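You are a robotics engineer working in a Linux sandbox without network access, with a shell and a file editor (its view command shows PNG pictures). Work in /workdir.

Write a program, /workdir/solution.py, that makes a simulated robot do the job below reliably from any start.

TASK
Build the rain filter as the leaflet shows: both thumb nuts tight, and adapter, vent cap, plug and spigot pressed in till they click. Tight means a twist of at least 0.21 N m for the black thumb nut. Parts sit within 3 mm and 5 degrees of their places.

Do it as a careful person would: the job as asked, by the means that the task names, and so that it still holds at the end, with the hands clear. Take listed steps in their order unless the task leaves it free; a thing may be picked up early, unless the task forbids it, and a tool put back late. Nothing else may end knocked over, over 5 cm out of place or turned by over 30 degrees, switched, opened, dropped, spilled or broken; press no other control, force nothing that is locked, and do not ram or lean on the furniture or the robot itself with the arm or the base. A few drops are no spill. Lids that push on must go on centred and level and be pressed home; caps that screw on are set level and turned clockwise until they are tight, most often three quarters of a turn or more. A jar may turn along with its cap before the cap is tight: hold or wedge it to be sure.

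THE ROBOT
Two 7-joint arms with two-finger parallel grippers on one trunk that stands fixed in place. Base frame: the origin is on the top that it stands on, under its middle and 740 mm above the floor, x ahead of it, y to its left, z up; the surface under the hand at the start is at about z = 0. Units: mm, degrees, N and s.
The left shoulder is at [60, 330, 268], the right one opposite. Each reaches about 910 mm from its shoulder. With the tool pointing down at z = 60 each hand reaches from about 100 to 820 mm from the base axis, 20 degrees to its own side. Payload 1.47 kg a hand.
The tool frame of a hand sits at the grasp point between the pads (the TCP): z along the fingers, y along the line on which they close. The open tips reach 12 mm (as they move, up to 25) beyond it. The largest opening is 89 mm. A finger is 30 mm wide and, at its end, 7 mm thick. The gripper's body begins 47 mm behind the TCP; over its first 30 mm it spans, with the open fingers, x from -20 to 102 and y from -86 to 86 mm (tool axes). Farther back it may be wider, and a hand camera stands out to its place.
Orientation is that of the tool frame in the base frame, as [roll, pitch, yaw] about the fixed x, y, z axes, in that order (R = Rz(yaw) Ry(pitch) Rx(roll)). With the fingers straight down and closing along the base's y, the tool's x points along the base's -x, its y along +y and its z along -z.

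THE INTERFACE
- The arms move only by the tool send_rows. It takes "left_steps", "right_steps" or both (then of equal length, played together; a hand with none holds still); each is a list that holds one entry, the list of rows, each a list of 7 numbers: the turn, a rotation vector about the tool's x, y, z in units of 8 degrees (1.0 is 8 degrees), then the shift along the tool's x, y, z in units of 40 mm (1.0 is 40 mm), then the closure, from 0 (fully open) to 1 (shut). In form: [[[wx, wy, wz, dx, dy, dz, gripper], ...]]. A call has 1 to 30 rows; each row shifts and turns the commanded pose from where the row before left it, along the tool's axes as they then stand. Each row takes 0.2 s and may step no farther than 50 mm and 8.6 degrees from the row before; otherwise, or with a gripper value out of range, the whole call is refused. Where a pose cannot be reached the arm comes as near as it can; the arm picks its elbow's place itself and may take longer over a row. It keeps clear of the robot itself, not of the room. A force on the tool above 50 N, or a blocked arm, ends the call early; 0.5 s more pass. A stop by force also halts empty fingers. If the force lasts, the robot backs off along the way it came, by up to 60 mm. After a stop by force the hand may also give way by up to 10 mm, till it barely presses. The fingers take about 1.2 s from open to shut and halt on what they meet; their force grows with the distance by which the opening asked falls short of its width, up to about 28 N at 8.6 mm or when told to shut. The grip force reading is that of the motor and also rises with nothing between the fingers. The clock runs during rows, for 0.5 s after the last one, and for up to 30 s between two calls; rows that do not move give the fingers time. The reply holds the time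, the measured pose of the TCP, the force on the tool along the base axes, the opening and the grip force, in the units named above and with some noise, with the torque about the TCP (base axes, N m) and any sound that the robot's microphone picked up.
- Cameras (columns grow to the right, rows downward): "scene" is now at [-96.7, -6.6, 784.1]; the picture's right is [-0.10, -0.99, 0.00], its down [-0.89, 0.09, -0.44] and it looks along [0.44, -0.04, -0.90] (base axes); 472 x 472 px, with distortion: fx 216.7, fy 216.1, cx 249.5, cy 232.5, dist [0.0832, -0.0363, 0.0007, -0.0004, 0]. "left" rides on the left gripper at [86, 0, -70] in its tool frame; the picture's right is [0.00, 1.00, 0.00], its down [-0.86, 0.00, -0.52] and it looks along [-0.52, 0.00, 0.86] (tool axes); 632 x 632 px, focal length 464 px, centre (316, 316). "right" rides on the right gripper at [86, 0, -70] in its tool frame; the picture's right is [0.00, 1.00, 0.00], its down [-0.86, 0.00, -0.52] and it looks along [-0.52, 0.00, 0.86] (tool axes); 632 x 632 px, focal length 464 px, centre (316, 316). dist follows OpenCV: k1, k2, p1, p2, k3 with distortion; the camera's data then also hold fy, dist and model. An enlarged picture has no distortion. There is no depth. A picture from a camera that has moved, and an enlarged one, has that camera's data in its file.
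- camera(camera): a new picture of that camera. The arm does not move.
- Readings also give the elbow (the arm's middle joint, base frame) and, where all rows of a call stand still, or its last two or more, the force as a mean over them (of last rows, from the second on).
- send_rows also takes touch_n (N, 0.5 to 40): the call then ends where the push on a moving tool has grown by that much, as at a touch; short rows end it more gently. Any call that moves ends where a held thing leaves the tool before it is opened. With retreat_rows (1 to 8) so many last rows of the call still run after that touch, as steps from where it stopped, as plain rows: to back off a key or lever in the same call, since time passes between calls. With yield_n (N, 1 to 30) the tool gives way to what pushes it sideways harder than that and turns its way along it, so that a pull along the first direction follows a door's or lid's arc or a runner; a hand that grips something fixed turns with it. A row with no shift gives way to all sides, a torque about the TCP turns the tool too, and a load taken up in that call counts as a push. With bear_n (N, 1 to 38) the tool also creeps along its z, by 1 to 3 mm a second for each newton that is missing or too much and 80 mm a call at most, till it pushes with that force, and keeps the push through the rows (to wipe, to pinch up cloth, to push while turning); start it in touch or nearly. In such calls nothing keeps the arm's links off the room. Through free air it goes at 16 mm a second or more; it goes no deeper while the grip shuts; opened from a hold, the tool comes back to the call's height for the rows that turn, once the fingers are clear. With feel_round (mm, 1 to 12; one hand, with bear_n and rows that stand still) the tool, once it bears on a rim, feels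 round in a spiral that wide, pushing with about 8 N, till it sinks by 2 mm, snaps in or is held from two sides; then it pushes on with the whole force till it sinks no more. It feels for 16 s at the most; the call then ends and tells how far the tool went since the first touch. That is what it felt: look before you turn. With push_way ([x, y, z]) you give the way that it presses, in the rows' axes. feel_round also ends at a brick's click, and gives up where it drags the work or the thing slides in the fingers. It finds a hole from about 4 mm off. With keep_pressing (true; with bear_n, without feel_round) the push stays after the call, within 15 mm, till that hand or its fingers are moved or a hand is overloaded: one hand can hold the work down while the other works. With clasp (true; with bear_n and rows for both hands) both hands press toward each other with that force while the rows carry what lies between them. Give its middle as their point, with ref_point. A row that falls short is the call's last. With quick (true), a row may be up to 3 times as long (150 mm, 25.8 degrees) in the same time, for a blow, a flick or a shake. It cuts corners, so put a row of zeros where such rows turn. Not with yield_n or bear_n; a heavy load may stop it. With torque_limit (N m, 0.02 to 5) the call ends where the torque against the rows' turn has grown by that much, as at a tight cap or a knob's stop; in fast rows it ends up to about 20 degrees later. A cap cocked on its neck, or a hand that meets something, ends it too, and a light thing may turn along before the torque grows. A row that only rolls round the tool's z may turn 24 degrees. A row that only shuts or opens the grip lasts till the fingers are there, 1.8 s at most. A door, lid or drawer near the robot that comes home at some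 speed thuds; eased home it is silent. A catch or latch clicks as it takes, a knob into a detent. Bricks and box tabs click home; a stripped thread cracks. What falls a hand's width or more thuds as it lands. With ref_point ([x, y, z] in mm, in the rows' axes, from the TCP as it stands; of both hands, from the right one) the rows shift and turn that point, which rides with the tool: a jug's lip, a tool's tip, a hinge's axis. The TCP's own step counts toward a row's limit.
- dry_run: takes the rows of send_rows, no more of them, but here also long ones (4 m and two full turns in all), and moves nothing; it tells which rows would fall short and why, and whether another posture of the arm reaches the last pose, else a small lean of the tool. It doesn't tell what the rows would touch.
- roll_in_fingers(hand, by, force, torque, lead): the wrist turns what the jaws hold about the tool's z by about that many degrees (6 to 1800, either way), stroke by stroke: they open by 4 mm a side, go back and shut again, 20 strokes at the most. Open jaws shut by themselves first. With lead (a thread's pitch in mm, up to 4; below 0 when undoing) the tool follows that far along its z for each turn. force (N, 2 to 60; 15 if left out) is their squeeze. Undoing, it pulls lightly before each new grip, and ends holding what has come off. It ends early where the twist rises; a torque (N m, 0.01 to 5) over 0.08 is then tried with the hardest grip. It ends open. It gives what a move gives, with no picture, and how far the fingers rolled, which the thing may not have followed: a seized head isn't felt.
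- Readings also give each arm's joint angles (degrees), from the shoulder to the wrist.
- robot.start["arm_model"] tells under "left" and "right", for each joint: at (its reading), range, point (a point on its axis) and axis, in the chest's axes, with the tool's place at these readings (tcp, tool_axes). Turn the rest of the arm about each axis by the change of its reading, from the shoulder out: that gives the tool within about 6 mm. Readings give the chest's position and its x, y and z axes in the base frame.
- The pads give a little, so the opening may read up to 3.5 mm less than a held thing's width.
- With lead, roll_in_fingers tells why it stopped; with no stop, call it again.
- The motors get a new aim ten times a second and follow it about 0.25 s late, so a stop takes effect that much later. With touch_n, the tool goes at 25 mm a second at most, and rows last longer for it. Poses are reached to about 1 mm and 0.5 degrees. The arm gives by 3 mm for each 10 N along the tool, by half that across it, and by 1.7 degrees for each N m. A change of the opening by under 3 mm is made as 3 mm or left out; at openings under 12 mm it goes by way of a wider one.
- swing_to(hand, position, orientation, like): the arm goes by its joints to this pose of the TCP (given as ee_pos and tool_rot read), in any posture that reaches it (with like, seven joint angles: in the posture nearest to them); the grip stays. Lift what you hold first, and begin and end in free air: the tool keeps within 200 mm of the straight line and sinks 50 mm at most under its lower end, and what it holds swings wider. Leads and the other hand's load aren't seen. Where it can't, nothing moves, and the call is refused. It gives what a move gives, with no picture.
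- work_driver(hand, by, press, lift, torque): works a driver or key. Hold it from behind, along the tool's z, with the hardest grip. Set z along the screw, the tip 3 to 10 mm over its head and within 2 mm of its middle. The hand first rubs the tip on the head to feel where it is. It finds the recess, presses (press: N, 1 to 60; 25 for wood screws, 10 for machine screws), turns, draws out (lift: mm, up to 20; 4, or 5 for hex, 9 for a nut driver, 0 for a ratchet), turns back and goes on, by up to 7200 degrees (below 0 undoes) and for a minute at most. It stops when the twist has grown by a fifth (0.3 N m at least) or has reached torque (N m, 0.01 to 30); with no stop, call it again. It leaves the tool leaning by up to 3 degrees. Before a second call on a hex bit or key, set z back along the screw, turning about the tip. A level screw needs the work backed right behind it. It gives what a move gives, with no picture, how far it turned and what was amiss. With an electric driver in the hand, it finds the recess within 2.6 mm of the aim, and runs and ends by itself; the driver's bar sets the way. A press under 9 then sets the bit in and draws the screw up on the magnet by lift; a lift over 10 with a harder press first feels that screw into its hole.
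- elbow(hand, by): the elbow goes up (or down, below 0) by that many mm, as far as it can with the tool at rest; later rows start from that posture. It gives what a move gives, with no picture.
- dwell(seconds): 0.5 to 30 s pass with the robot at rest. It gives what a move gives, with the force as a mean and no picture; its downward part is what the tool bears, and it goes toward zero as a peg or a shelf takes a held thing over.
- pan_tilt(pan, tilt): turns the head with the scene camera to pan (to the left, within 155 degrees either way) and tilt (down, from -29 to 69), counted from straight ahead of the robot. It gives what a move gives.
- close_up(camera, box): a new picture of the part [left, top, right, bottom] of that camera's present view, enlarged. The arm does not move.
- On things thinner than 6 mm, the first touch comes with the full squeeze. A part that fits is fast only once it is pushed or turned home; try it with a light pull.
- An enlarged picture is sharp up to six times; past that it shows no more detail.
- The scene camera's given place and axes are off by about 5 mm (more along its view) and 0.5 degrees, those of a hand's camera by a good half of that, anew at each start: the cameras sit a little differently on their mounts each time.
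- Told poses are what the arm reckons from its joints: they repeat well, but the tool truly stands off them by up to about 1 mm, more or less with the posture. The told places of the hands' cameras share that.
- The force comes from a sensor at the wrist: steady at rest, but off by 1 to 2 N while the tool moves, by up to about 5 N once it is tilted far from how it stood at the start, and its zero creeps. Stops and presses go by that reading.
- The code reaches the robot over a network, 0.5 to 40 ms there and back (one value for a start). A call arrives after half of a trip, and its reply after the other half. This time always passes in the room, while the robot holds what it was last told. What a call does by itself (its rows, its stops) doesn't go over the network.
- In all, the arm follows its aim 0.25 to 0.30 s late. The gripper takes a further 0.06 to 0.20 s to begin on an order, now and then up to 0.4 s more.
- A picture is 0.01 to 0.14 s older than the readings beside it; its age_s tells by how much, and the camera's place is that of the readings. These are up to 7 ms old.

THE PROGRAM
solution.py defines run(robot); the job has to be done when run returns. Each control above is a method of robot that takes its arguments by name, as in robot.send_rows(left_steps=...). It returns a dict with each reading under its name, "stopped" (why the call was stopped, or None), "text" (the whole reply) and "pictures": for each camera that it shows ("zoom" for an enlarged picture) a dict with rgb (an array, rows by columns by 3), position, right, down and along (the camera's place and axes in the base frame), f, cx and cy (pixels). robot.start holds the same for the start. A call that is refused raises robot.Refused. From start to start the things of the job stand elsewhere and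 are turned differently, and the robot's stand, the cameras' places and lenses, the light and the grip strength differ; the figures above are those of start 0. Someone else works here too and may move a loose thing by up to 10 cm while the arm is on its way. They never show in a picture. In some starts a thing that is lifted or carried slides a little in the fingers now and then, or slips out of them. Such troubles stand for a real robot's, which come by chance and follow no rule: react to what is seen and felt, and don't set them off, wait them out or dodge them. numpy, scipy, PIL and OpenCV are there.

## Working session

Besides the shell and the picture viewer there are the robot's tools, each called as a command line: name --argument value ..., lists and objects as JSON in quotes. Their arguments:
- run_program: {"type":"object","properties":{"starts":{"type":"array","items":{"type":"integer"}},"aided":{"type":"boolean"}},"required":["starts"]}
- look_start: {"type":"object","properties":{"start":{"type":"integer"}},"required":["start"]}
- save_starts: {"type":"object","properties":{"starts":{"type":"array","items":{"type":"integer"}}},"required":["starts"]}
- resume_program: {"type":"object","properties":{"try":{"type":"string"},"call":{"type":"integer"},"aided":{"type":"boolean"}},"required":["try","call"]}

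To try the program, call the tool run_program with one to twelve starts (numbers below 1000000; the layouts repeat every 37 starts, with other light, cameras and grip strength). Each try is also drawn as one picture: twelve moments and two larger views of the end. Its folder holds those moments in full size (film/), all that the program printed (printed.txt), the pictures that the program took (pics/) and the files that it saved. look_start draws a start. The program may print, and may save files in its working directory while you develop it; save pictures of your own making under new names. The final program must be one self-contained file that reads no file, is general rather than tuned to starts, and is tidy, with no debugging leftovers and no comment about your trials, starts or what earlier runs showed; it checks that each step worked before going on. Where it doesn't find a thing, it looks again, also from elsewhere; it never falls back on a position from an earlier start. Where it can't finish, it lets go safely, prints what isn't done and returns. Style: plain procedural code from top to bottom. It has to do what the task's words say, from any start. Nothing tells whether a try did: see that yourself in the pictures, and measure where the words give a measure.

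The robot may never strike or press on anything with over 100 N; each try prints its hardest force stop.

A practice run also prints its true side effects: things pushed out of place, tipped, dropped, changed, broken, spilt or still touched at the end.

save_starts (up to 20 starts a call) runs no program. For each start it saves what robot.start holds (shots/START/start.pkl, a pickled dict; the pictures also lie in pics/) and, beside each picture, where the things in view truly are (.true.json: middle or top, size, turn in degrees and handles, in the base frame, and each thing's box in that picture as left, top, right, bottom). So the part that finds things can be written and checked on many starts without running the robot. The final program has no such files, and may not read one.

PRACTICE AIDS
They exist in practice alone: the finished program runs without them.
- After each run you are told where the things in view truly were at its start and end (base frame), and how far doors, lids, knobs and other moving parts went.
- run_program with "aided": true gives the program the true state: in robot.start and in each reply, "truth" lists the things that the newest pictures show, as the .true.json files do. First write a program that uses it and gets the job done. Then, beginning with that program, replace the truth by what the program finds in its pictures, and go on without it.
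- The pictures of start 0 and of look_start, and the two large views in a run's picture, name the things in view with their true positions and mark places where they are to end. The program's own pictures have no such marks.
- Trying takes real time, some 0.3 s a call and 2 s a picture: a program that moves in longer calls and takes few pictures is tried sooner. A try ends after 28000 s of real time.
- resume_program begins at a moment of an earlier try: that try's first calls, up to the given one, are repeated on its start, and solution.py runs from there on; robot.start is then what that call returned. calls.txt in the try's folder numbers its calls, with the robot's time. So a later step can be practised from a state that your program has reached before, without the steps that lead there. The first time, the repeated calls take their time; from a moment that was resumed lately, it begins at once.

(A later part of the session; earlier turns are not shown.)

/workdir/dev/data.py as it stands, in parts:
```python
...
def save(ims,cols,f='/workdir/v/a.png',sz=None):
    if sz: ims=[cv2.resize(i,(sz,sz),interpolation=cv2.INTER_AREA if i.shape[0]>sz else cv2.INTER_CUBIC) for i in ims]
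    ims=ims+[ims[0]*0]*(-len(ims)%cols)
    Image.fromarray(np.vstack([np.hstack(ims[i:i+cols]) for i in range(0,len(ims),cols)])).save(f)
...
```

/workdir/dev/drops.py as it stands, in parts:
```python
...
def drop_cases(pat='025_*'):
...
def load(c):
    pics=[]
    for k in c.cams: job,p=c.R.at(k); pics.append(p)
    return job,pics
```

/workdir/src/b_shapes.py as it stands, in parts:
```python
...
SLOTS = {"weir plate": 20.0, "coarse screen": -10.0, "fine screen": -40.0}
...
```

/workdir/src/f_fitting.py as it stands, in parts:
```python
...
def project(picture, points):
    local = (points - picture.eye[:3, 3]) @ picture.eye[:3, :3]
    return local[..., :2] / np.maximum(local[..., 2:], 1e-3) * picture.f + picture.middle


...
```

```bash
cd /workdir && cat src/i_steps.py
```

```text
# ---------------------------------------------------------------- taking and placing a part

BALL_DROP, STANDOFF = 19.0, 7.0
PUT_TRIES = 4


def seat_of(job, name):
    """The goal at which a part is let go in its place. The ball drops the last bit into its ring."""
    depth, lead = SEATS[name][2:]
    pose = place_of(job, name) @ shift(z=BALL_DROP * (name == "ball"))
    return SimpleNamespace(pose=pose, way=-pose[:3, 2], depth=depth, lead=lead, seat=True)


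def change(name, before, after):
    """How far a part's middle has moved between two poses, and by how many degrees it has turned."""
    return (np.linalg.norm(carry(after, MIDDLES[name]) - carry(before, MIDDLES[name])),
            np.linalg.norm(turn_of(inverse(before) @ after)) * (name != "ball"))


def approach(job, option):
    """Bring a hand, opened as far as needed, to where it hovers before a pose."""
    work_with(job, option.hand)
    if width(job, option.hand) > option.opening + 3:
        set_grip(job, option.opening)
    job.tried = option.pose
    travel(job, option.backed)
    job.way_back = option.pose @ shift(z=-HOVER)
    set_grip(job, option.opening)


def withdraw(job):
    """Back the hand straight out of its work."""
    job.way_back = tool(job, job.working) @ shift(z=-HOVER)
    glide(job, job.way_back)


def forget(job, name, place):
    job.places.pop(name, None)
    job.last_seen[name] = place


def check_place(job, name, pictures):
    """Look again at a part that is about to be taken; it has to be about where it was."""
    before = job.places[name]
    if not best_pictures(job, name, pictures, before):
        return
    if not find_part(job, name, pictures):
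        job.misses[name].append(before[:3, 3])
        forget(job, name, before[:3, 3])
        raise Trouble("it is not where it was")
    moved, turned = change(name, before, job.places[name])
    if moved > 5 or turned > 8:
        raise Trouble("it lies otherwise than it seemed to")


def holding(job):
    return abs(width(job, job.working) - job.held.span) < 3.5


def take(job, name, plan):
    """Pick a part up."""
    hand, grip, pictures = plan.take.hand, plan.grip, []
    approach(job, plan.take)
    job.places[name] = plan.take.pose @ inverse(grip.pose)
    for back in (HOVER, 25):
        glide(job, job.places[name] @ grip.pose @ shift(z=-back), 0.7)
        pictures.append(look(job))
        check_place(job, name, pictures)
    aim = job.places[name] @ grip.pose
    glide(job, aim @ shift(z=-25), 0.4)
    if feel_toward(job, aim) > 3.5:
        raise Trouble("the fingers met something on the way to it")
    set_grip(job, grip.span - 9)
    if abs(width(job, hand) - grip.span) > 3.5:
        set_grip(job, plan.take.opening)
        job.misses[name].append(job.places[name][:3, 3])
        raise Trouble("the fingers did not close on it")
    at = tool(job, hand)
    centred = at @ frame((inverse(at) @ aim)[:3, 3] * (1, 0, 1)) @ inverse(grip.pose)
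    ahead = unit(np.cross(at[:3, 1], UP))
    axes = np.transpose([ahead, at[:3, 1], np.cross(ahead, at[:3, 1])])
    pose, score = match(job, name, [look(job)], centred, (1.5, 0.1, 0.3, 0.1, 1.5, 0.1), axes)
    pose = pose if score > LIKELY else centred
    job.held = SimpleNamespace(name=name, span=grip.span, pose=inverse(at) @ pose, home=pose, tries=0)
    forget(job, name, at[:3, 3])
    job.way_back = shift(z=LIFT) @ at
    glide(job, job.way_back)


def check_hold(job, picture):
    """See whether the held part has slid down or swung in the fingers, and note where it now sits."""
    held, at = job.held, tool(job, job.working)
    if not holding(job):
        raise Trouble("it has left the fingers")
    before, pad = at @ held.pose, at @ shift(z=tip_reach(held.span) - 8)
    down = -unit(UP - at[2, 1] * at[:3, 1])
    pose, score = match(job, held.name, [picture], before, (0.2, 0.25, 0.2, 0.15, 0.3, 0.15), at[:3, :3])
    slides = [(slide, 0) for slide in (0, 3, 6, 9, 12, 15)]
    swings = [(slide, lean) for slide in (-3, 3, 9) for lean in both_ways(6, 12, 20)]
    for changes in (slides, swings):
        for slide, lean in changes if score < (0.7 if changes is slides else SURE) else []:
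            start = frame(down * slide) @ pad @ turn(y=lean) @ inverse(pad) @ before
            slid, slid_score = match(job, held.name, [picture], start, (1, 0.25, 1, 0.15, 2, 0.15), at[:3, :3])
            if slid_score - 0.08 > max(score, LIKELY):
                pose, score = slid, slid_score - 0.08
    pose = pose if score > LIKELY else before
    held.pose = inverse(at) @ pose
    moved, turned = change(held.name, before, pose)
    job.score = np.round([score, moved, turned], 2)
    if moved > 3 or turned > 4:
        raise Trouble("it has slid in the fingers")


def check_housing(job, picture):
    """Fit the housing, with all that is in it, to a close picture. Their noted places follow by a part of the
    difference; give the rest, which holds for the hand that took the picture."""
    names, housing = ["housing", *job.seated], job.places["housing"]
    near = frame(picture.eye[:3, 3] + picture.eye[:3, 2] * 150)
    shape = [solid for name in names for solid in placed(SHAPES[name], inverse(near) @ job.places[name])]
    pose, share = fit([(picture, shape, hiders(job, picture, *names))], near, (0.8, 0.8, 0.25, 0.05, 0.05, 0.15), 12)
    job.score = share
    difference = pose @ inverse(near) if share > 0.25 else frame()
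    off = inverse(housing) @ difference @ housing
    followed = housing @ shift(*off[:2, 3] / 4) @ turn(z=turn_of(off)[2] / 4) @ inverse(housing)
    job.places.update({name: followed @ job.places[name] for name in names})
    return difference @ inverse(followed)


def insert(job, goal, end):
    """Move the held part slowly to where it rests, with the tool at end; where it meets a rim, feel for the way in."""
    name = job.held.name
    deep = 1.8 if name in NUTS and goal.seat else max(3.5, goal.depth / 5)
    for side in (0, 1.2, -1.2, 2.4, -2.4, 3.6, -3.6) if name in SLOTS else ():
        aside = frame(goal.pose[:3, 0] * side) @ end
        glide(job, frame(-goal.way * (goal.depth + STANDOFF)) @ aside, 0.5)
        if feel_toward(job, frame(-goal.way * (goal.depth - 10)) @ aside, 3.0, 1.8) < 2:
            end = aside
            break
    beyond = 0 if name == "ball" and goal.seat else 4
    short = feel_toward(job, frame(goal.way * beyond) @ end) - beyond
    if short > deep and goal.seat and name not in SLOTS and holding(job):
        send(job, [STILL] * 3, bear_n=8, feel_round=3, push_way=(tool(job, job.working)[:3, :3].T @ goal.way).tolist())
        short = (end - tool(job, job.working))[:3, 3] @ goal.way
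    return short < deep


def put(job, goal):
    """Bring the held part to a goal, push it home there if it can click, and let go."""
    held, hand = job.held, job.working
    held.tries += 1
    option = plan_put(job, hand, held.name, held_grip(job), goal)
    if not option:
        held.tries += PUT_TRIES
        raise Trouble("this grip does not suit its place")
    place, job.tried = option.pose @ held.pose, option.pose
    spin = inverse(goal.pose) @ place
    travel(job, option.lifted)

    def tool_at(back):
        return backing(place, goal.way, back, option.slant) @ place @ inverse(held.pose)

    job.way_back = tool_at(goal.lead)
    for back in (goal.lead, goal.depth + STANDOFF):
        glide(job, tool_at(back), 0.7)
        picture = look(job)
        check_hold(job, picture)
        if goal.seat:
            place = check_housing(job, picture) @ seat_of(job, held.name).pose @ spin
    glide(job, tool_at(goal.depth + STANDOFF), 0.4)
    unloaded = force_at_rest(job)
    for back in (12, 8, 5, 2) if option.slant else ():
        if feel_toward(job, tool_at(back), 10.0, 2.0) > 2.5:
            raise Trouble("it does not go in")
    arrived, pushed = insert(job, goal, tool_at(0)), goal.seat and held.name in PRESSES
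    if arrived and pushed:
        push_home(job, goal.way, unloaded, 8.0 if held.name == "spigot" else 4.0)
    ease(job, unloaded - goal.way * 3 * pushed)
    if not holding(job):
        raise Trouble("it has left the fingers")
    if not (job.clicked and pushed or arrived and not (pushed and held.name == "spigot")):
        raise Trouble("it does not go in")
    set_grip(job, option.opening)
    job.held, job.places[held.name] = None, place_of(job, held.name) @ spin if goal.seat else place
    job.seated += [held.name] if goal.seat else []
    withdraw(job)


def held_grip(job):
    return SimpleNamespace(pose=inverse(job.held.pose), span=job.held.span)


def resting_goal(name, pose):
    depth = 25 if name in SLOTS else 8
    return SimpleNamespace(pose=pose, way=-UP, depth=depth, lead=depth + 30, seat=False)


def free_places(job, name):
    """Goals on the bench, with room round them and not far from the housing, where a part can be set down."""
    spots = carry(job.places["housing"], [(x, y, 0) for x in range(-160, 241, 20) for y in range(-400, 361, 20)])
    spots = spots[distance(room(job, without=[name])[len(BENCH):], spots + 10 * UP) > np.ptp(SKINS[name], axis=0).max() / 2 + 35]
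    chosen = []
    for spot in sorted(spots, key=lambda spot: np.linalg.norm(spot - (330, 0, 0))):
        if all(np.linalg.norm(spot - earlier) > 90 for earlier in chosen):
            chosen.append(spot)
    return [resting_goal(name, frame(spot) @ rest) for rests in RESTS[name] if name not in SLOTS
            for spot in chosen[:4] for rest in rests[::max(len(rests) // 3, 1)]]


def plan_fetch(job, name):
    """The next move that gets a part toward its seat: which part to take and how, and where to set it down if not
    in the seat. It may first have to lie better, or a neighbour may have to go."""
    seat = seat_of(job, name)
    if plan := plan_move(job, name, takes_of(job, name, job.places[name]), seat):
        return name, plan, None
    takes = list(takes_of(job, name, job.places[name]))
    for goal in free_places(job, name):
        if (plan := plan_move(job, name, takes, goal)) and plan_move(job, name, takes_of(job, name, goal.pose), seat):
            return name, plan, goal
    gaps = {near: clearance(placed(SHAPES[near], job.places[near]), carry(job.places[name], SKINS[name]), enough=50)
            for near in SEATS if near in job.places and near not in (name, "lid", *job.seated)}
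    for near in sorted((near for near in gaps if gaps[near] < 50), key=gaps.get):
        takes = list(takes_of(job, near, job.places[near]))
        for goal in free_places(job, near):
            if plan := plan_move(job, near, takes, goal):
                return near, plan, goal
    forget(job, name, job.places[name][:3, 3])
    raise Trouble("no hand can take it")


def fell_into_seat(job, name):
    """Tell whether a part is found lying in its seat, and note it if so."""
    seat = place_of(job, name)
    moved, turned = min((change(name, job.places[name], seat @ spin) for spin in SYMMETRY[name]), key=sum)
    if moved < 3 and turned < 9:
        job.places[name] = seat
        job.seated.append(name)
    return name in job.seated


def fetch(job, name):
    """Get a part into a hand, in a grip that suits its seat."""
    for attempt in range(4):
        if name not in job.places:
            search(job, name)
            if fell_into_seat(job, name):
                return
        part, plan, better_place = plan_fetch(job, name)
        take(job, part, plan)
        if not better_place:
            return
        put(job, better_place)
    raise Trouble("no grip suits its place")


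def set_down(job):
    """Put the held part back where it was, or on a free place of the bench."""
    name = job.held.name
    for goal in [resting_goal(name, job.held.home)] + free_places(job, name):
        if plan_put(job, job.working, name, held_grip(job), goal):
            return put(job, goal)
    raise Trouble("there is no place to set it down")


def check_seat(job, name):
    """See that a part sits in its seat; in doubt, look from other sides too."""
    for bearing in (None, 180, 60):
        for picture in [look(job)] if bearing is None else view(job, job.places[name][:3, 3], 260, tilt=20, bearing=bearing):
            off = check_housing(job, picture)
            seat = off @ job.places[name]
            pose, score = match(job, name, [picture], seat, (1, 1, 1, 1, 1, 1))
            moved, turned = change(name, seat, pose)
            job.score = score, moved, turned
            if score > 0.25 and moved < 2.5 and turned < 4:
                job.places[name] = inverse(off) @ (pose if name == "lid" else seat)
                return
    job.seated.remove(name)
    forget(job, name, job.places[name][:3, 3])
    raise Trouble("it does not sit in its place")


# ---------------------------------------------------------------- pressing and screwing

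def presses_at(height, opening, leans, spin=0.0, upright=0.0):
    """Ways to set the finger tips, or their leading edges, 5 mm off a part's face at this height."""
    return [SimpleNamespace(span=opening, cost=abs(abs(lean) - upright) / 10,
                            pose=shift(z=height + 5) @ turn(z=spin) @ turn(x=180) @ turn(y=lean) @ shift(14.5 * np.sign(lean), 0, -tip_reach(opening)))
            for lean in leans]


PRESSES = {"adapter": presses_at(23, 42, (0,), 90),
           "vent cap": presses_at(19, 0, both_ways(0, 20, 40)),
           "plug": presses_at(22, 0, both_ways(40, 55, 70, 82), upright=70),
           "spigot": presses_at(22, 16, both_ways(55, 70, 82), upright=70)}


def hover_over(job, name, option, grip):
    """Bring a hand close before a seated part, corrected by a picture; give the tool's pose for the grip."""
    job.places[name] = option.pose @ inverse(grip.pose)
    approach(job, option)
    glide(job, job.places[name] @ grip.pose @ shift(z=-30), 0.7)
    ready = check_housing(job, look(job)) @ job.places[name] @ grip.pose
    glide(job, ready @ shift(z=-30), 0.4)
    if feel_toward(job, ready) > 2:
        raise Trouble("the fingers met something on the way to it")
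    return ready


def press(job, name):
    """Press a part home with the finger tips, till it clicks."""
    way = seat_of(job, name).way
    ready = hover_over(job, name, *plan_reach(job, name, job.places[name], PRESSES[name], (0.0,), -3 * way))
    unloaded = force_at_rest(job)
    feel_toward(job, frame(way * 9) @ ready)
    push_home(job, way, unloaded, 5.0)
    ease(job, unloaded)
    glide(job, ready)
    withdraw(job)
    if not job.clicked:
        raise Trouble("it did not click")


NUT_GRIP, NUT_FREE, TIGHT = 20.0, 38.0, 0.26


def roll_rows(angle, down=0.0, step=23.9):
    count = int(abs(angle) / step) + 1
    return [[0, 0, angle / count, 0, 0, down / count]] * count


def roll_range(job, option):
    """The widest range of clockwise wrist angles through which the hand can roll freely at an option."""
    arm, rolls = job.arms[option.hand], np.arange(-120, 121, 10)
    angles = np.c_[np.tile(option.angles[:6], (len(rolls), 1)), rolls * arm["clockwise"]]
    obstacles = room(job, without=NUTS) + arm_shape(job, other(option.hand), PARKED)
    free = (link_room(arm, angles, obstacles) > 5) & (clearance(obstacles, carry_each(tool_poses(arm, angles), skin(hand_shape(OPEN)[8:], 14))) > 5)
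    runs = ndimage.label(free)[0]
    if not free.any():
        raise Trouble("the hand has no room to turn it")
    widest = rolls[runs == np.bincount(runs[free]).argmax()]
    return widest[0], widest[-1]


def screw(job, name):
    """Run a thumb nut down its stud, stroke by stroke, and tighten it."""
    option, grip = plan_reach(job, name, job.places[name], grips_at(10, 29.4, (0,), (4,)), (NUT_FREE - 29.4,), 10 * UP)
    hand, (first, last) = option.hand, roll_range(job, option)
    hover_over(job, name, option, grip)
    lowest = (seat_of(job, name).pose @ shift(z=-NUT_TRAVEL) @ grip.pose)[2, 3]

    def wrist():
        return posture(job, hand)[6] * job.arms[hand]["clockwise"]

    def regrip(opening):
        if send(job, [[*STILL, NUT_FREE]] + roll_rows(first - wrist()) + [STILL, [*STILL, opening]]):
            raise Trouble("the hand was stopped: " + job.now["stopped"])

    turned = 0.0
    while turned < 360 * (NUT_TRAVEL / NUT_PITCH + 3):
        regrip(NUT_GRIP)
        begin = wrist()
        down = min((last - begin) / 360 * NUT_PITCH, max(tool(job, hand)[2, 3] - lowest, 0))
        stopped = send(job, [[0, 0, 0, 0, 0, 0.8]] + roll_rows(last - begin, down), torque_limit=0.15)
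        turned += wrist() - begin
        if stopped and turned > 360 * (NUT_TRAVEL / NUT_PITCH - 1.5):
            break
        send(job, [[0, 0, 0, 0, 0, -0.8, NUT_FREE]])
    firm = 0
    for attempt in range(4):
        regrip(0)
        twists = []
        while wrist() < last - 12 and sum(twist > TIGHT for twist in twists) < 4 and len(twists) < 14:
            send(job, roll_rows(8, step=3))
            twists.append(job.now[hand + "_ft_torque"][2])
        firm += max(twists, default=0) > TIGHT
        if firm == 2:
            break
    set_grip(job, NUT_FREE)
    withdraw(job)
    job.places[name] = job.places[name] @ shift(z=lowest - (job.places[name] @ grip.pose)[2, 3])
    if not firm:
        raise Trouble("it did not get tight")


# ---------------------------------------------------------------- the job

def recover(job):
    """After trouble, note a part that has left the fingers and bring the hand back to free air."""
    hand = job.working
    job.failures += [job.tried] if job.tried is not None else []
    job.tried = None
    try:
        if job.held and not holding(job):
            forget(job, job.held.name, tool(job, hand)[:3, 3])
            job.held = None
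            send(job, [STILL] * 5)
        if not job.held and job.now[hand + "_grasp_force"] > 10 and width(job, hand) > 3:
            set_grip(job, width(job, hand) + 8)
        if job.way_back is not None:
            glide(job, job.way_back)
    except Trouble as trouble:
        print("backing off:", trouble)


def mount(job, name):
    """Put one part in its place and make it fast, trying again after trouble."""
    job.clicked = False
    for attempt in range(14):
        try:
            if name not in job.seated:
                if job.held and (job.held.name != name or job.held.tries >= PUT_TRIES):
                    set_down(job)
                if not job.held:
                    fetch(job, name)
                if job.held:
                    put(job, seat_of(job, name))
            if name in PRESSES and job.clicked:
                return
            check_seat(job, name)
            if name in PRESSES:
                press(job, name)
            if name in NUTS:
                screw(job, name)
                check_seat(job, name)
            return
        except Trouble as trouble:
            print(f"{name}: {trouble}")
            recover(job)
    raise Trouble(f"the {name} could not be fitted")


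def let_go(job):
    """End with empty hands, clear of the filter."""
    for attempt in range(8):
        try:
            if job.held:
                set_down(job)
            for hand in (job.working, other(job.working)):
                park(job, hand)
            return
        except Trouble as trouble:
            print("clearing the hands:", trouble)
            recover(job)


def run(robot):
    start = robot.start
    job = SimpleNamespace(robot=robot, now=start, arms={hand: describe_arm(start, hand) for hand in HANDS}, working="right",
                          openings=dict.fromkeys(HANDS, OPEN), mounts={}, calibrated=set(), places={}, held=None, seated=[],
                          chance=np.random.default_rng(0), clicked=False, way_back=None, tried=None, failures=[], last_seen={}, misses={name: [] for name in SEATS},
                          trails={hand: [] for hand in HANDS})
    for hand in HANDS:
        job.mounts[hand] = inverse(tool(job, hand)) @ camera_pose(start["pictures"][hand])
    to_do = list(SEATS)
    try:
        survey(job)
        while to_do:
            mount(job, to_do[0])
            to_do.pop(0)
    except Trouble as trouble:
        print("giving up:", trouble)
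    let_go(job)
    print("not done: " + ", ".join(to_do) if to_do else "the rain filter is built")
```

```bash
cd /workdir && cat dev/drops.py; echo -----; cat dev/t57.py; echo -----; cat dev/t39.py; echo -----; cat dev/exp_drop.py; echo ----; cat dev/states.py; echo ----; cat dev/debug.py
```

```text
exec(open('/workdir/dev/states.py').read())
import re
def drop_cases(pat='025_*'):
    for d in sorted(glob.glob('/workdir/runs/'+pat)):
        run=os.path.basename(d); R=Run(run)
        for l in open(d+'/debug.txt'):
            m=re.match(r'\[(\d+) \d+s\] DROP (.*) from \[(.*?)\] to (.*)',l)
            if m:
                n=int(m[1]); name=m[2]
                first=max(k for k,nm,a,r in R.log if k<n and nm=='send_rows' and len((a.get('left_steps') or a.get('right_steps'))[0])==10)
                cams=[k for k in R.files if first<k<=n]
                yield SimpleNamespace(run=run,R=R,n=n,name=name,start=np.array(m[3].split(),float),true=eval(m[4]),cams=cams)
def load(c):
    pics=[]
    for k in c.cams: job,p=c.R.at(k); pics.append(p)
    return job,pics
-----
exec(open('/workdir/dev/drops.py').read())
ims=[]
for c in list(drop_cases())[int(sys.argv[1])::2]:
    if c.name in SLOTS:
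        job,pics=load(c); job.places.pop(c.name,None); t=time.time()
        spot=np.array(c.true[0])*(1,1,0)+(15,-20,0)
        P=tumbled(job,c.name,pics,spot); t=time.time()-t
        F=[rate(job,c.name,pics,p,0) for p in P]; b=max(F,key=lambda f:f.score)
        print(c.run,c.name,c.true,f'{t:.0f}s',[round(f.score,2) for f in F],carry(b.pose,MIDDLES[c.name])-c.true[0],round(np.degrees(np.arccos(b.pose[2,2]))),flush=True)
        for p in pics[:2]:
            u,v=np.clip(project(p,np.array(c.true[0])),100,531).astype(int)
            ims.append(draw(p,[placed(SHAPES[c.name],b.pose),placed(SHAPES[c.name],P[0])],[],1.5,2)[2*v-200:2*v+200,2*u-200:2*u+200])
save(ims,4,f=f'/workdir/v/a{sys.argv[1]}.png',sz=360)
-----
# can each part be brought to its seat from each way of resting?
exec(open('/workdir/dev/why.py').read())
names=['basket','first nut','adapter','vent cap','plug','spigot','lid'][int(sys.argv[1])::int(sys.argv[2])]
for n in names:
    for way,rests in zip(REST_WAYS[n],RESTS[n]):
        out=[]
        for rest in rests[::max(len(rests)//3,1)][:3]:
            job=setup(0,n); job.seated=[m for m in list(SEATS)[:list(SEATS).index(n)]]; job.last_seen={}
            for m in list(SEATS)[list(SEATS).index(n)+1:]: job.places.pop(m,None)
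            job.places[n]=shift(200,250) @ rest; t=time.time()
            try: m,p,s=plan_fetch(job,n); out.append(f'{p.take.hand[0]}{p.grip.lean}/{p.cost:.0f}{"->"+str(np.round(s.pose[2,2],1)) if s else ""} {time.time()-t:.0f}s')
            except Trouble: out.append(f'NONE {time.time()-t:.0f}s')
        print(n,np.round(way[0][:3,2],1),out,flush=True)
-----

# practice only: take parts, let each fall on its way to the seat, look at where it lies
_DROP_PARTS = ['basket', 'ball', 'weir plate', 'coarse screen', 'fine screen', 'first nut', 'second nut', 'adapter', 'vent cap']
def _run(robot):
    start = robot.start
    job = SimpleNamespace(robot=robot, now=start, arms={hand: describe_arm(start, hand) for hand in HANDS}, working="right",
                          openings=dict.fromkeys(HANDS, OPEN), mounts={}, calibrated=set(), places={}, held=None, seated=[],
                          chance=np.random.default_rng(0), clicked=False, way_back=None, tried=None, failures=[], last_seen={}, misses={name: [] for name in SEATS})
    for hand in HANDS:
        job.mounts[hand] = inverse(tool(job, hand)) @ camera_pose(start["pictures"][hand])
    survey(job)
    rng = np.random.default_rng(int(abs(start['left_ee_pos'][0]) * 1000))
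    for name in _DROP_PARTS:
        try:
            _p('== MOUNT', name); _dump(job, name)
            part, plan, better = plan_fetch(job, name)
            take(job, part, plan)
            option = plan_put(job, job.working, name, held_grip(job), seat_of(job, name))
            a, b = posture(job, job.working), option.lifted
            stops = route(job, b); u = rng.uniform(0, 0.8) * (len(stops) - 1); k = int(u)
            for s in list(stops[1:k + 1]) + [stops[k] + (u - k) * (stops[k + 1] - stops[k])]: swing(job, s)
            at = tool(job, job.working) @ job.held.pose
            set_grip(job, job.held.span + 12); forget(job, name, at[:3, 3]); job.held = None
            send(job, [STILL] * 10)
            pics = view(job, at[:3, 3] * (1, 1, 0), 330) + view(job, at[:3, 3] * (1, 1, 0), 330, tilt=30, bearing=180)
            t = _true(job, name, at[:3, 3])
            _p('DROP', name, 'from', at[:3, 3], 'to', t and (t['centre'], t['tilt'], t['yaw']))
            find_part(job, name, pics, 0.35)
        except Exception as e:
            _p('failed', name, repr(e)); job.held = None
----
exec(open('/workdir/dev/data.py').read())
np.set_printoptions(precision=1,suppress=True,linewidth=170)
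def read_states(run):
    out={}
    with open(f'/workdir/runs/{run}/states.pkl','rb') as f:
        while True:
            try: n,tag,d=pickle.load(f)
            except EOFError: return out
            d.setdefault('trails',{'left':[],'right':[]})
            if 'neighbours' in d['places']: d['places'].setdefault('verge',d['places']['neighbours'])
            out[(n+1) if tag=='look' else (n,tag)]=SimpleNamespace(**d)
class Run:
    def __init__(s,run):
        s.run=run; s.states=read_states(run); s.log=read_log(run)
        fs=sorted(f for f in glob.glob(f'/workdir/runs/{run}/pics/*.png') if not os.path.basename(f).startswith('000_')); fs.sort(key=lambda f:int(os.path.basename(f).split('_')[0]))
        s.files=dict(zip([n for n,name,a,r in s.log if name=='camera'],fs)); s.truth={n:r.get('truth',[]) for n,name,a,r in s.log}
    def at(s,n):
        job=s.states[n]; job.clicked=False; shot=shot_of(s.files[n])
        job.robot=SimpleNamespace(camera=lambda camera:{'pictures':{camera:shot}},truth=s.truth[n])
        p=look(job); p.shot=shot; return job,p
def true_of(job,name,near=None):
    c=[t for t in job.robot.truth if TRUE.get(t['name'])==(name if name not in NUTS else 'first nut')]
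    return min(c,key=lambda t:np.linalg.norm(np.array(t['centre'])-(0 if near is None else near))) if c else None
def now_at(R,n):
    return [r for k,name,a,r in R.log if k<=n and 'left_ee_pos' in r and name!='camera'][-1]
def job_at(R,n):
    key=max((k for k in R.states if (k if isinstance(k,int) else k[0])<=n),key=lambda k:k if isinstance(k,int) else k[0]+0.5)
    job=R.states[key]; job.now=now_at(R,n); return job
----

import time as _time, copy as _copy, os as _os, traceback as _tb
np.set_printoptions(precision=1, suppress=True, linewidth=160)
_J = [None]
def _p(*a):
    j = _J[0]
    _print(f"[{j.robot.n} {j.now['time_s']:.0f}s]" if j else '', *a, flush=True, file=_dbg)
import builtins as _b
_print, _dbg = _b.print, open('debug.txt', 'w')
def print(*a):
    _p('>>', *a); _print(*a, flush=True)
def _true(job, name, near):
    best = None
    for t in job.robot.truth:
        if TRUE.get(t['name']) == (name if name not in NUTS else 'first nut'):
            d = np.linalg.norm(np.array(t['centre']) - near)
            if best is None or d < best[0]: best = (d, t)
def _err(job, name, pose):
    if name not in MID: return ''
    c = carry(pose, [0, 0, MID[name]]); t = _true(job, name, c)
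    if not t: return f'at {c}'
    return f"at {c} err {c - np.array(t['centre'])} tilt {np.degrees(np.arccos(np.clip(pose[2,2],-1,1))):.0f}/{t['tilt']:.0f}"
def _wrap(fname, after=None, before=None):
    f = globals()[fname]
    def g(*a, **k):
        if hasattr(a[0], 'robot'): _J[0] = a[0]
        if before: before(*a, **k)
        t = _time.process_time()
        try: r = f(*a, **k)
        except Trouble as e:
            _p(f'  !! {fname}: {e}'); raise
        if after: after(r, _time.process_time() - t, *a, **k)
        return r
    globals()[fname] = g
def _dump(job, tag):
    d = {k: v for k, v in vars(job).items() if k not in ('robot',)}
    d['now'] = {k: v for k, v in job.now.items() if k != 'pictures'}
    _pickle.dump((job.robot.n, tag, d), _states); _states.flush()
_states = open('states.pkl', 'wb')
_wrap('find_part', lambda r, t, job, name, pics, *a: _p(f'  find {name} n={len(pics)} {job.score:.2f} {t:.1f}s', _err(job, name, job.places[name]) if r else 'NONE'))
_wrap('find_fixture', lambda r, t, job, name, *a: _p(f'  fixture {name} {job.score:.2f} {t:.1f}s', (job.places[name][:3, 3], round(heading(job.places[name][:3, 0]), 1)) if r else 'NONE'))
_wrap('calibrate', lambda r, t, job: _p('  calibrated', job.working, job.working in job.calibrated, job.mounts[job.working][:3, 3]))
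_wrap('mount', None, lambda job, name: (_p('== MOUNT', name), _dump(job, name)))
_wrap('look', None, lambda job: _dump(job, 'look'))
_wrap('plan_fetch', lambda r, t, job, name: _p(f'  plan {r[0]} {r[1].take.hand} lean {r[1].grip.lean} span {r[1].grip.span} open {r[1].take.opening:.0f} cost {r[1].cost:.1f} staged {r[2] is not None} {t:.1f}s'))
_wrap('take', lambda r, t, job, name, plan: _p(f'  took w={width(job, job.working)}', _err(job, name, tool(job, job.working) @ job.held.pose)))
_wrap('check_hold', lambda r, t, job, pic: _p(f'  hold {job.score}', _err(job, job.held.name, tool(job, job.working) @ job.held.pose)))
_wrap('check_housing', lambda r, t, job, pic: _p(f'  housing {job.score:.2f}', job.places['housing'][:3, 3], f"{heading(job.places['housing'][:3, 0]):.2f}"))
_wrap('feel_toward', lambda r, t, job, *a, **k: _p(f'  feel short {r:.1f} F', force(job, job.working), job.now.get('heard') or ''))
_wrap('check_seat', lambda r, t, job, name, *a: _p('  seat', np.round(job.score, 2), _err(job, name, job.places[name])))
_wrap('push_home', lambda r, t, job, way, unl, far: _p(f'  PUSH clicked {job.clicked} F', force(job, job.working) - unl, job.now['stopped'] or ''))
_wrap('put'); _wrap('press'); _wrap('screw'); _wrap('search', None, lambda job, name: _p('  search', name))
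_run = run
def run(robot):
    try: _run(Logged(robot))
    except Exception: print(_tb.format_exc()); raise
    _p('END')
```

```bash
cd /workdir && cat dev/data.py; echo -----; cat dev/t58.py; echo ----; cat dev/plan_all.py; echo ----; cat dev/mkresume.py; echo ---; cat dev/slips.py; du -sh runs; df -h /workdir
```

```text
exec(open('/workdir/dev/lib.py').read())
from PIL import Image
import os
def read_log(run):
    out=[]
    with open(f'/workdir/runs/{run}/log.pkl','rb') as f:
        while True:
            try: out.append(pickle.load(f))
            except EOFError: return out
def shot_of(f):
    j=json.load(open(f[:-4]+'.json')); j['rgb']=np.array(Image.open(f).convert('RGB')); return j
def pose_of(r,h): return frame(r[h+'_ee_pos'],Rotation.from_euler('xyz',r[h+'_tool_rot'],degrees=True).as_matrix())
NOM=frame((86,0,-70),turn(y=-31)[:3,:3]@turn(z=90)[:3,:3])
def load_run(run):
    log=read_log(run); fs=sorted(f for f in glob.glob(f'/workdir/runs/{run}/pics/*.png') if not os.path.basename(f).startswith('000'))
    st=log[0][3]; told={h:inverse(pose_of(st,h))@camera_pose(json.load(open(f'/workdir/runs/{run}/pics/000_{h}.json'))) for h in HANDS}
    shots=[];now=st;T={}
    for n,name,a,r in log:
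        for t in r.get('truth',[]): T.setdefault((t['name'],tuple(np.round(np.array(t['centre'])/8))if 'nut' in t['name'] else 0),t)
        if name=='camera':
            f=fs[len(shots)]; h=a['camera']; s=shot_of(f); s.update(file=f,hand=h,opening=now[h+'_grip_width'],tool=pose_of(now,h),ctool=camera_pose(s)@inverse(NOM),truth=r.get('truth'),n=n,now=now); shots.append(s)
        elif 'time_s' in r and 'left_ee_pos' in r: now=r
    return SimpleNamespace(start=st,told=told,shots=shots,things=list(T.values()),log=log,run=run)
def pic_of(s,mount):
    p=picture_from(s,s['tool'],mount,s['opening']); p.shot=s; return p
def draw(p,shapes,hiders=[],step=2,k=1,gam=0.7,crop=None):
    im=cv2.resize((255*(p.shot['rgb']/255.)**gam).astype(np.uint8),None,fx=k,fy=k,interpolation=cv2.INTER_CUBIC)
    for i,sh in enumerate(shapes):
        P,t=visible_outline(p,sh,hiders,step)
        for u,v in (project(p,P)+0.5)*k-0.5: cv2.circle(im,(int(round(u)),int(round(v))),1 if k>2 else 0,[(255,0,255),(0,255,255),(255,255,0)][i%3],-1)
    return im
def save(ims,cols,f='/workdir/v/a.png',sz=None):
    if sz: ims=[cv2.resize(i,(sz,sz),interpolation=cv2.INTER_AREA if i.shape[0]>sz else cv2.INTER_CUBIC) for i in ims]
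    ims=ims+[ims[0]*0]*(-len(ims)%cols)
    Image.fromarray(np.vstack([np.hstack(ims[i:i+cols]) for i in range(0,len(ims),cols)])).save(f)
SURVEYS=[f'014_start{k}' for k in(3,7,14,16,19,25,27,29,31,34,4,13)]
def fingers_of(p): return placed(finger_shape(p.opening),p.tool)
def pic_of(s,mount,arms=None):
    rob=[]
    if arms:
        for h in HANDS: rob+=[ball(r,frame(p)) for r,p,l in zip(arms[h]['ball_radius'],link_balls(arms[h],s['now'][h+'_joint angles'])[0],arms[h]['ball_link']) if l<4]
    p=picture_from(s,s['tool']@mount,placed(finger_shape(s['opening']),s['tool'])+rob); p.shot=s; p.tool=s['tool']; p.opening=s['opening']; return p
def err(n,a,b):
    c=np.array([0,0,MID.get(n,0)]); d=carry(a,c)-carry(b,c); t=np.degrees(np.arccos(np.clip(a[:3,2]@b[:3,2],-1,1)))
    y=heading((inverse(b)@a)[:3,0]); y=(y+90)%180-90 if n in('adapter',*SLOTS,'lid','housing','leaflet') else 0
    return f'd={np.round(d,1)} tilt={0 if n=="ball" else t:.0f} yaw={y:.1f}'
-----
exec(open('/workdir/dev/states.py').read())
ims=[]
for run in ('028_start50','028_start55','028_start60'):
    R=Run(run); ks=sorted(k for k in R.states if isinstance(k,int) and k in R.files)
    for name in SLOTS:
        best=None
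        for k in ks[6:60]:
            job,p=R.at(k)
            if 'rack' not in job.places or job.held and job.held.name==name: continue
            t=true_of(job,name)
            if not t or abs(t['centre'][2]-44)>1: continue
            pose=shift(*t['centre'])@shift(z=-36); e=p.eye[:3,3]-t['centre']
            if not in_picture(p,project(p,carry(pose,SKINS[name]))).all(): continue
            s=abs(e[1])/np.linalg.norm(e)**2*shown(job,p,name,carry(pose,SKINS[name][::9])).mean()**2
            if not best or s>best[0]: best=(s,p,pose,np.sign(e[1]))
        s,p,pose,side=best
        X,Z=np.meshgrid(np.arange(-50,50,0.25),np.arange(80,-8,-0.25))
        im=sample(p.shot['rgb'],project(p,carry(pose,np.stack([X,0*X+3*side,Z],-1)))); im=(255*(im/255)**0.6).astype(np.uint8)
        for z in range(0,73,8): im[int((80-z)*4),::6]=(255,0,255)
        for x in (-44,-36,36,44): im[::6,int((x+50)*4)]=(255,0,255)
        ims.append(im)
save(ims,3)
----
exec(open('/workdir/dev/lib.py').read())
ks=list(range(37))[int(sys.argv[1])::int(sys.argv[2])] if len(sys.argv)==3 else list(map(int,sys.argv[3:]))[int(sys.argv[1])::int(sys.argv[2])]
for k in ks:
    st=start_of(k); P=true_places(truth_of(k)); P.update(true_fixtures(P))
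    for n in('plug','spigot'):
        if n in P and P[n][0,2]>0: P[n]=P[n]@shift(z=2*MID[n])@turn(x=180)
    job=SimpleNamespace(now=st,arms={h:describe_arm(st,h) for h in HANDS},places=P,held=None,working='right',failures=[],seated=[],last_seen={})
    out=[];t=time.time()
    for n in SEATS:
        g=seat_of(job,n)
        if n not in P: pass
        else:
            try: pp=P[n]; m,p,s=plan_fetch(job,n); job.working=p.take.hand; out+=[f'{n[:4]}{"*"+m if m!=n else ""}:{p.take.hand[0]}{p.grip.lean}/{p.cost:.0f}{"STAGED" if s else ""}']*int(p.cost>9 or bool(s))
            except Trouble: out.append(f'{n[:4]}:NONE{pp[:3,3].round().astype(int).tolist()}')
        P[n]=g.pose; job.seated.append(n)
        try:
            if n in PRESSES: o,gr=plan_reach(job,n,P[n],PRESSES[n],(0.,),-3*g.way); out+=[f'[press {n[:4]} {o.hand[0]}{gr.cost:.1f}/{o.cost:.0f}]']*int(o.cost+gr.cost>5)
            if n in NUTS: o,gr=plan_reach(job,n,P[n],grips_at(10,29.4,(0,),(4,)),(8.6,),10*UP); r=roll_range(job,o); out+=[f'[screw {o.hand[0]}{o.cost:.0f} {r[0]}..{r[1]}]']*int(o.cost>5 or r[1]-r[0]<240)
        except Trouble as e: out.append(f'[{n} {e}!!]')
    print(k,int(P['housing'][1,3]),f'{time.time()-t:.0f}s',' '.join(out),flush=True)
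----
# mkresume.py RUN PART [extra.py]: build a solution.py that goes on from the mount of PART (or from call N) in RUN
exec(open('/workdir/dev/states.py').read())
import base64, subprocess, zlib
run,part=sys.argv[1:3]; R=Run(run)
if part.isdigit(): n=int(part); job=job_at(R,n); part=[p for p in SEATS if p not in job.seated][0] if len(sys.argv)<5 else sys.argv[4]
else: n=[k[0] for k in R.states if not isinstance(k,int) and k[1]==part][0]; job=R.states[(n,part)]
blob=base64.b64encode(zlib.compress(pickle.dumps(vars(job)))).decode()
open('/workdir/dev/_resume.py','w').write(f'''
import base64 as _b64, zlib as _zlib
def _go(job):
    try:
        for name in list(SEATS)[list(SEATS).index({part!r}):]: mount(job, name)
    except Trouble as t: print('giving up', t)
    let_go(job)
def _run(robot):
    job = new_job_like(robot, _pickle.loads(_zlib.decompress(_b64.b64decode({blob!r}))))
    _J[0] = job; robot.n = {n}
    _go(job)
def new_job_like(robot, d):
    job = SimpleNamespace(**d); job.robot = robot; job.chance = np.random.default_rng(0)
    if 'left_ee_pos' in robot.start: job.now = robot.start
    return job
''')
subprocess.run(['/workdir/dev/dbg.sh','dev/_resume.py']+[a for a in sys.argv[3:4] if a!='-'])
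print('resume',run,'at call',n)
---
import pickle,glob,sys,numpy as np,re
np.set_printoptions(precision=0,suppress=True)
for run in sorted(glob.glob('/workdir/runs/'+sys.argv[1])):
    try: f=open(run+'/log.pkl','rb')
    except OSError: continue
    out=[]
    while True:
        try: n,name,a,r=pickle.load(f)
        except EOFError: break
        if 'left the tool' in str(r.get('stopped')) or 'thud' in str(r.get('heard')): out.append((n,name,round(r['time_s']),r.get('heard')))
    try: t=open(run+'/debug.txt').read()
    except OSError: t=open(run+'/printed.txt').read()
    sl=re.findall(r'([a-z ]+): it has (slid|left)',''.join(l for l in t.splitlines(True) if '!!' not in l))
    print(run[-12:],out,[(a.strip(),b) for a,b in sl])
5.4G	runs
Filesystem      Size  Used Avail Use% Mounted on
/dev/vda        252G  7.1G   75G   9% /
```

```bash
cd /workdir && OMP_NUM_THREADS=1 python dev/slips.py '02[0-48]_*' 2>&1 | tail -70; grep -h DROP runs/025_*/debug.txt | wc -l; grep -A1 DROP runs/025_*/debug.txt | sed 's/runs\/025_//; s/debug.txt//' | grep -v '^--' | cut -c1-170
```

```text
s/020_start4 [] []
s/021_start0 [(519, 'send_rows', 793, None)] []
s/021_start1 [] []
/021_start16 [] []
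/021_start19 [(510, 'send_rows', 749, None)] []
s/021_start2 [] [('fine screen', 'slid')]
/021_start21 [] [('coarse screen', 'slid')]
/021_start25 [(513, 'send_rows', 784, None)] []
/021_start27 [(492, 'send_rows', 752, None)] [('adapter', 'slid')]
s/021_start3 [] []
/021_start33 [(493, 'send_rows', 743, None)] []
/021_start34 [(498, 'send_rows', 746, None)] [('spigot', 'slid')]
s/021_start7 [] []
/022_start16 [] [('spigot', 'slid')]
/023_start16 [] [('spigot', 'slid')]
/024_start37 [(500, 'send_rows', 776, None)] [('coarse screen', 'slid')]
/024_start41 [] [('ball', 'slid')]
/024_start42 [] []
/024_start43 [] []
/024_start45 [] []
/024_start46 [] []
/024_start47 [(477, 'send_rows', 721, None)] []
/024_start48 [] []
/024_start49 [] []
/024_start53 [(134, 'send_rows', 179, None)] [('basket', 'slid'), ('first nut', 'slid')]
/024_start64 [] [('weir plate', 'slid'), ('vent cap', 'slid')]
/024_start71 [(472, 'send_rows', 714, None)] []
/028_start50 [(486, 'swing_to', 774, None)] [('fine screen', 'slid'), ('vent cap', 'slid'), ('vent cap', 'slid')]
/028_start51 [] []
/028_start52 [] []
/028_start54 [(503, 'send_rows', 780, None)] []
/028_start55 [(467, 'swing_to', 744, None)] [('weir plate', 'slid'), ('fine screen', 'slid')]
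/028_start59 [(494, 'send_rows', 744, None)] []
/028_start60 [] [('fine screen', 'slid')]
/028_start61 [] [('ball', 'slid')]
/028_start65 [(203, 'send_rows', 284, None)] [('weir plate', 'slid')]
/028_start66 [] []
/028_start67 [(507, 'send_rows', 785, None)] []
/028_start68 [] [('first nut', 'slid')]
32
start41/:[93 134s] DROP basket from [264.9 201.5 174.5] to ([144.0, 392.0, 27.0], 86, 7.0)
start41/-[93 134s]   find basket n=2 0.00 1.8s NONE
start41/:[116 166s] DROP ball from [259.6 -41.7 190.7] to ([260.0, -40.0, 38.0], 31, 45.0)
start41/-[116 166s]   find ball n=2 0.68 0.1s at [258.9 -40.2  38. ] err [-1.1 -0.2  0. ] tilt 0/31
start41/:[148 214s] DROP weir plate from [357.6 215.4 135.9] to ([358.0, 206.0, 32.0], 30, -79.0)
start41/-[148 214s]   find weir plate n=2 0.00 7.9s NONE
start41/:[175 258s] DROP coarse screen from [340.4 145.  131.7] to ([401.0, 147.0, 99.0], 90, -90.0)
start41/-[175 258s]   find coarse screen n=2 0.00 7.3s NONE
start41/:[204 304s] DROP fine screen from [356.3 145.2 135.4] to ([371.0, 146.0, 91.0], 0, -90.0)
start41/-[204 304s]   find fine screen n=2 0.00 4.4s NONE
start41/:[228 336s] DROP first nut from [ 195.9 -127.8   96.5] to ([180.0, -167.0, 8.0], 180, -39.0)
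start41/-[228 336s]   find first nut n=2 0.50 0.7s at [ 179.7 -166.6    8. ] err [-0.3  0.4 -0. ] tilt 180/180
start41/:[253 368s] DROP second nut from [ 146.9 -144.9   77. ] to None
start41/-[253 368s]   find second nut n=2 0.45 8.8s at [ 228.2 -140.1    8. ]
start41/:[283 424s] DROP adapter from [292.2  28.6 241.1] to None
start41/-[283 424s]   find adapter n=2 0.00 32.0s NONE
start41/:[315 502s] DROP vent cap from [412.7 -69.1  86.3] to None
start41/-[315 502s]   find vent cap n=2 0.45 8.4s at [283.    8.7  35.1]
start43/:[90 133s] DROP basket from [268.9 -19.9 178.4] to ([328.0, -16.0, 36.0], 0, 75.0)
start43/-[90 133s]   find basket n=2 0.60 0.5s at [328.  -15.6  36.1] err [-0.   0.4  0.1] tilt 0/0
start43/:[114 164s] DROP ball from [ 388.4 -290.8  128. ] to ([390.0, -303.0, 73.0], 44, 67.0)
start43/-[114 164s]   find ball n=2 0.00 0.8s NONE
start43/:[144 210s] DROP weir plate from [365.7  98.3  78.9] to ([366.0, 100.0, 44.0], 0, -90.0)
start43/-[144 210s]   find weir plate n=2 0.65 0.4s at [365.4  98.8  44. ] err [-0.6 -1.2 -0. ] tilt 0/0
start43/:[169 241s] DROP coarse screen from [338.5 -47.4 131.5] to ([394.0, 16.0, 36.0], 136, 73.0)
start43/-[169 241s]   find coarse screen n=2 0.00 9.7s NONE
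start43/:[192 278s] DROP fine screen from [338.1 -83.3 170.9] to ([489.0, -35.0, 3.0], 90, 157.0)
start43/-[192 278s]   find fine screen n=2 0.50 1.3s at [488.6 -36.7   3. ] err [-0.4 -1.7  0. ] tilt 90/90
start43/:[212 305s] DROP first nut from [144.7 -95.1  91.7] to ([146.0, -93.0, 8.0], 0, 6.0)
start43/-[212 305s]   find first nut n=2 0.43 7.5s at [143.9 -93.    8. ] err [-2.1  0.  -0. ] tilt 0/0
start46/:[96 143s] DROP basket from [152.  150.9 126.2] to ([88.0, 118.0, 27.0], 86, -20.0)
start46/-[96 143s]   find basket n=2 0.00 9.9s NONE
start46/:[133 207s] DROP weir plate from [310.5 118.4 147.8] to ([312.0, 197.0, 25.0], 75, 128.0)
start46/-[133 207s]   find weir plate n=2 0.00 6.0s NONE
start46/:[159 248s] DROP coarse screen from [322.6 110.9 131.2] to ([339.0, 54.0, 43.0], 90, 177.0)
start46/-[159 248s]   find coarse screen n=2 0.00 6.2s NONE
start46/:[180 285s] DROP fine screen from [372.6 205.6 124.3] to ([385.0, 217.0, 36.0], 43, -98.0)
start46/-[180 285s]   find fine screen n=2 0.00 6.8s NONE
start46/:[212 336s] DROP first nut from [434.4 -38.  181.1] to ([427.0, -31.0, 63.0], 0, 141.0)
start46/-[212 336s]   find first nut n=2 0.00 7.3s NONE
start46/:[235 371s] DROP second nut from [ 358.4 -320.    77.4] to ([356.0, -335.0, 8.0], 0, 81.0)
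start46/-[235 371s]   find second nut n=2 0.72 0.4s at [ 355.8 -335.6    8. ] err [-0.2 -0.6 -0. ] tilt 0/0
start46/:[259 408s] DROP adapter from [471.6 289.3  91.4] to None
start46/-[259 408s]   find adapter n=2 0.31 23.6s at [369.4 213.4  34. ]
start46/:[280 461s] DROP vent cap from [361.5 -75.2  95.7] to None
start46/-[280 461s]   find vent cap n=2 0.78 3.8s at [472.1 -95.    9.5]
start48/:[88 129s] DROP basket from [326.8 237.  137.6] to ([397.0, 224.0, 95.0], 61, -147.0)
start48/-[88 129s]   find basket n=2 0.00 11.5s NONE
start48/:[111 170s] DROP ball from [ 396.4 -102.   122.3] to ([399.0, -102.0, 26.0], 9, 174.0)
start48/-[111 170s]   find ball n=2 0.78 0.2s at [ 396.1 -101.6   25.9] err [-2.9  0.4 -0.1] tilt 0/9
start48/:[136 201s] DROP weir plate from [358.3 326.3 116.2] to ([382.0, 324.0, 22.0], 56, -92.0)
start48/-[136 201s]   find weir plate n=2 0.00 7.3s NONE
start48/:[163 245s] DROP coarse screen from [328.8 214.5 132.2] to ([498.0, 215.0, 36.0], 180, -92.0)
start48/-[163 245s]   find coarse screen n=2 0.00 7.7s NONE
start48/:[184 280s] DROP fine screen from [377.  308.6 116.4] to ([395.0, 309.0, 18.0], 63, -100.0)
start48/-[184 280s]   find fine screen n=2 0.00 7.9s NONE
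start48/:[206 320s] DROP first nut from [322.7 225.8 173.3] to ([349.0, 225.0, 63.0], 180, 138.0)
start48/-[206 320s]   find first nut n=2 0.00 5.4s NONE
start48/:[228 355s] DROP second nut from [132.2  59.6  72.5] to ([188.0, -50.0, 15.0], 90, -27.0)
start48/-[228 355s]   find second nut n=2 0.31 6.6s at [187.5 -47.8  19.1] err [-0.5  2.2  4.1] tilt 90/90
start48/:[253 392s] DROP adapter from [464.9 278.8  89.6] to ([486.0, 297.0, 22.0], 0, -150.0)
start48/-[253 392s]   find adapter n=2 0.00 32.4s NONE
start48/:[280 454s] DROP vent cap from [330.4 -34.4  86.5] to ([252.0, -84.0, 21.0], 16, 167.0)
start48/-[280 454s]   find vent cap n=2 0.81 0.6s at [250.6 -82.1  20.2] err [-1.4  1.9 -0.8] tilt 16/16
```

```bash
cd /workdir && cat > dev/t59.py <<'E'
exec(open('/workdir/dev/drops.py').read())
ims=[]
for c in drop_cases():
    if c.name in SLOTS:
        job,pics=load(c)
        for p in pics[:2]:
            u,v=np.clip(project(p,np.array(c.true[0])),90,541).astype(int)
            ims.append((255*(p.shot['rgb']/255.)**0.55).astype(np.uint8)[v-90:v+90,u-90:u+90])
save(ims,6,sz=300)
E
OMP_NUM_THREADS=1 python dev/t59.py
```

```text
(no output)
```

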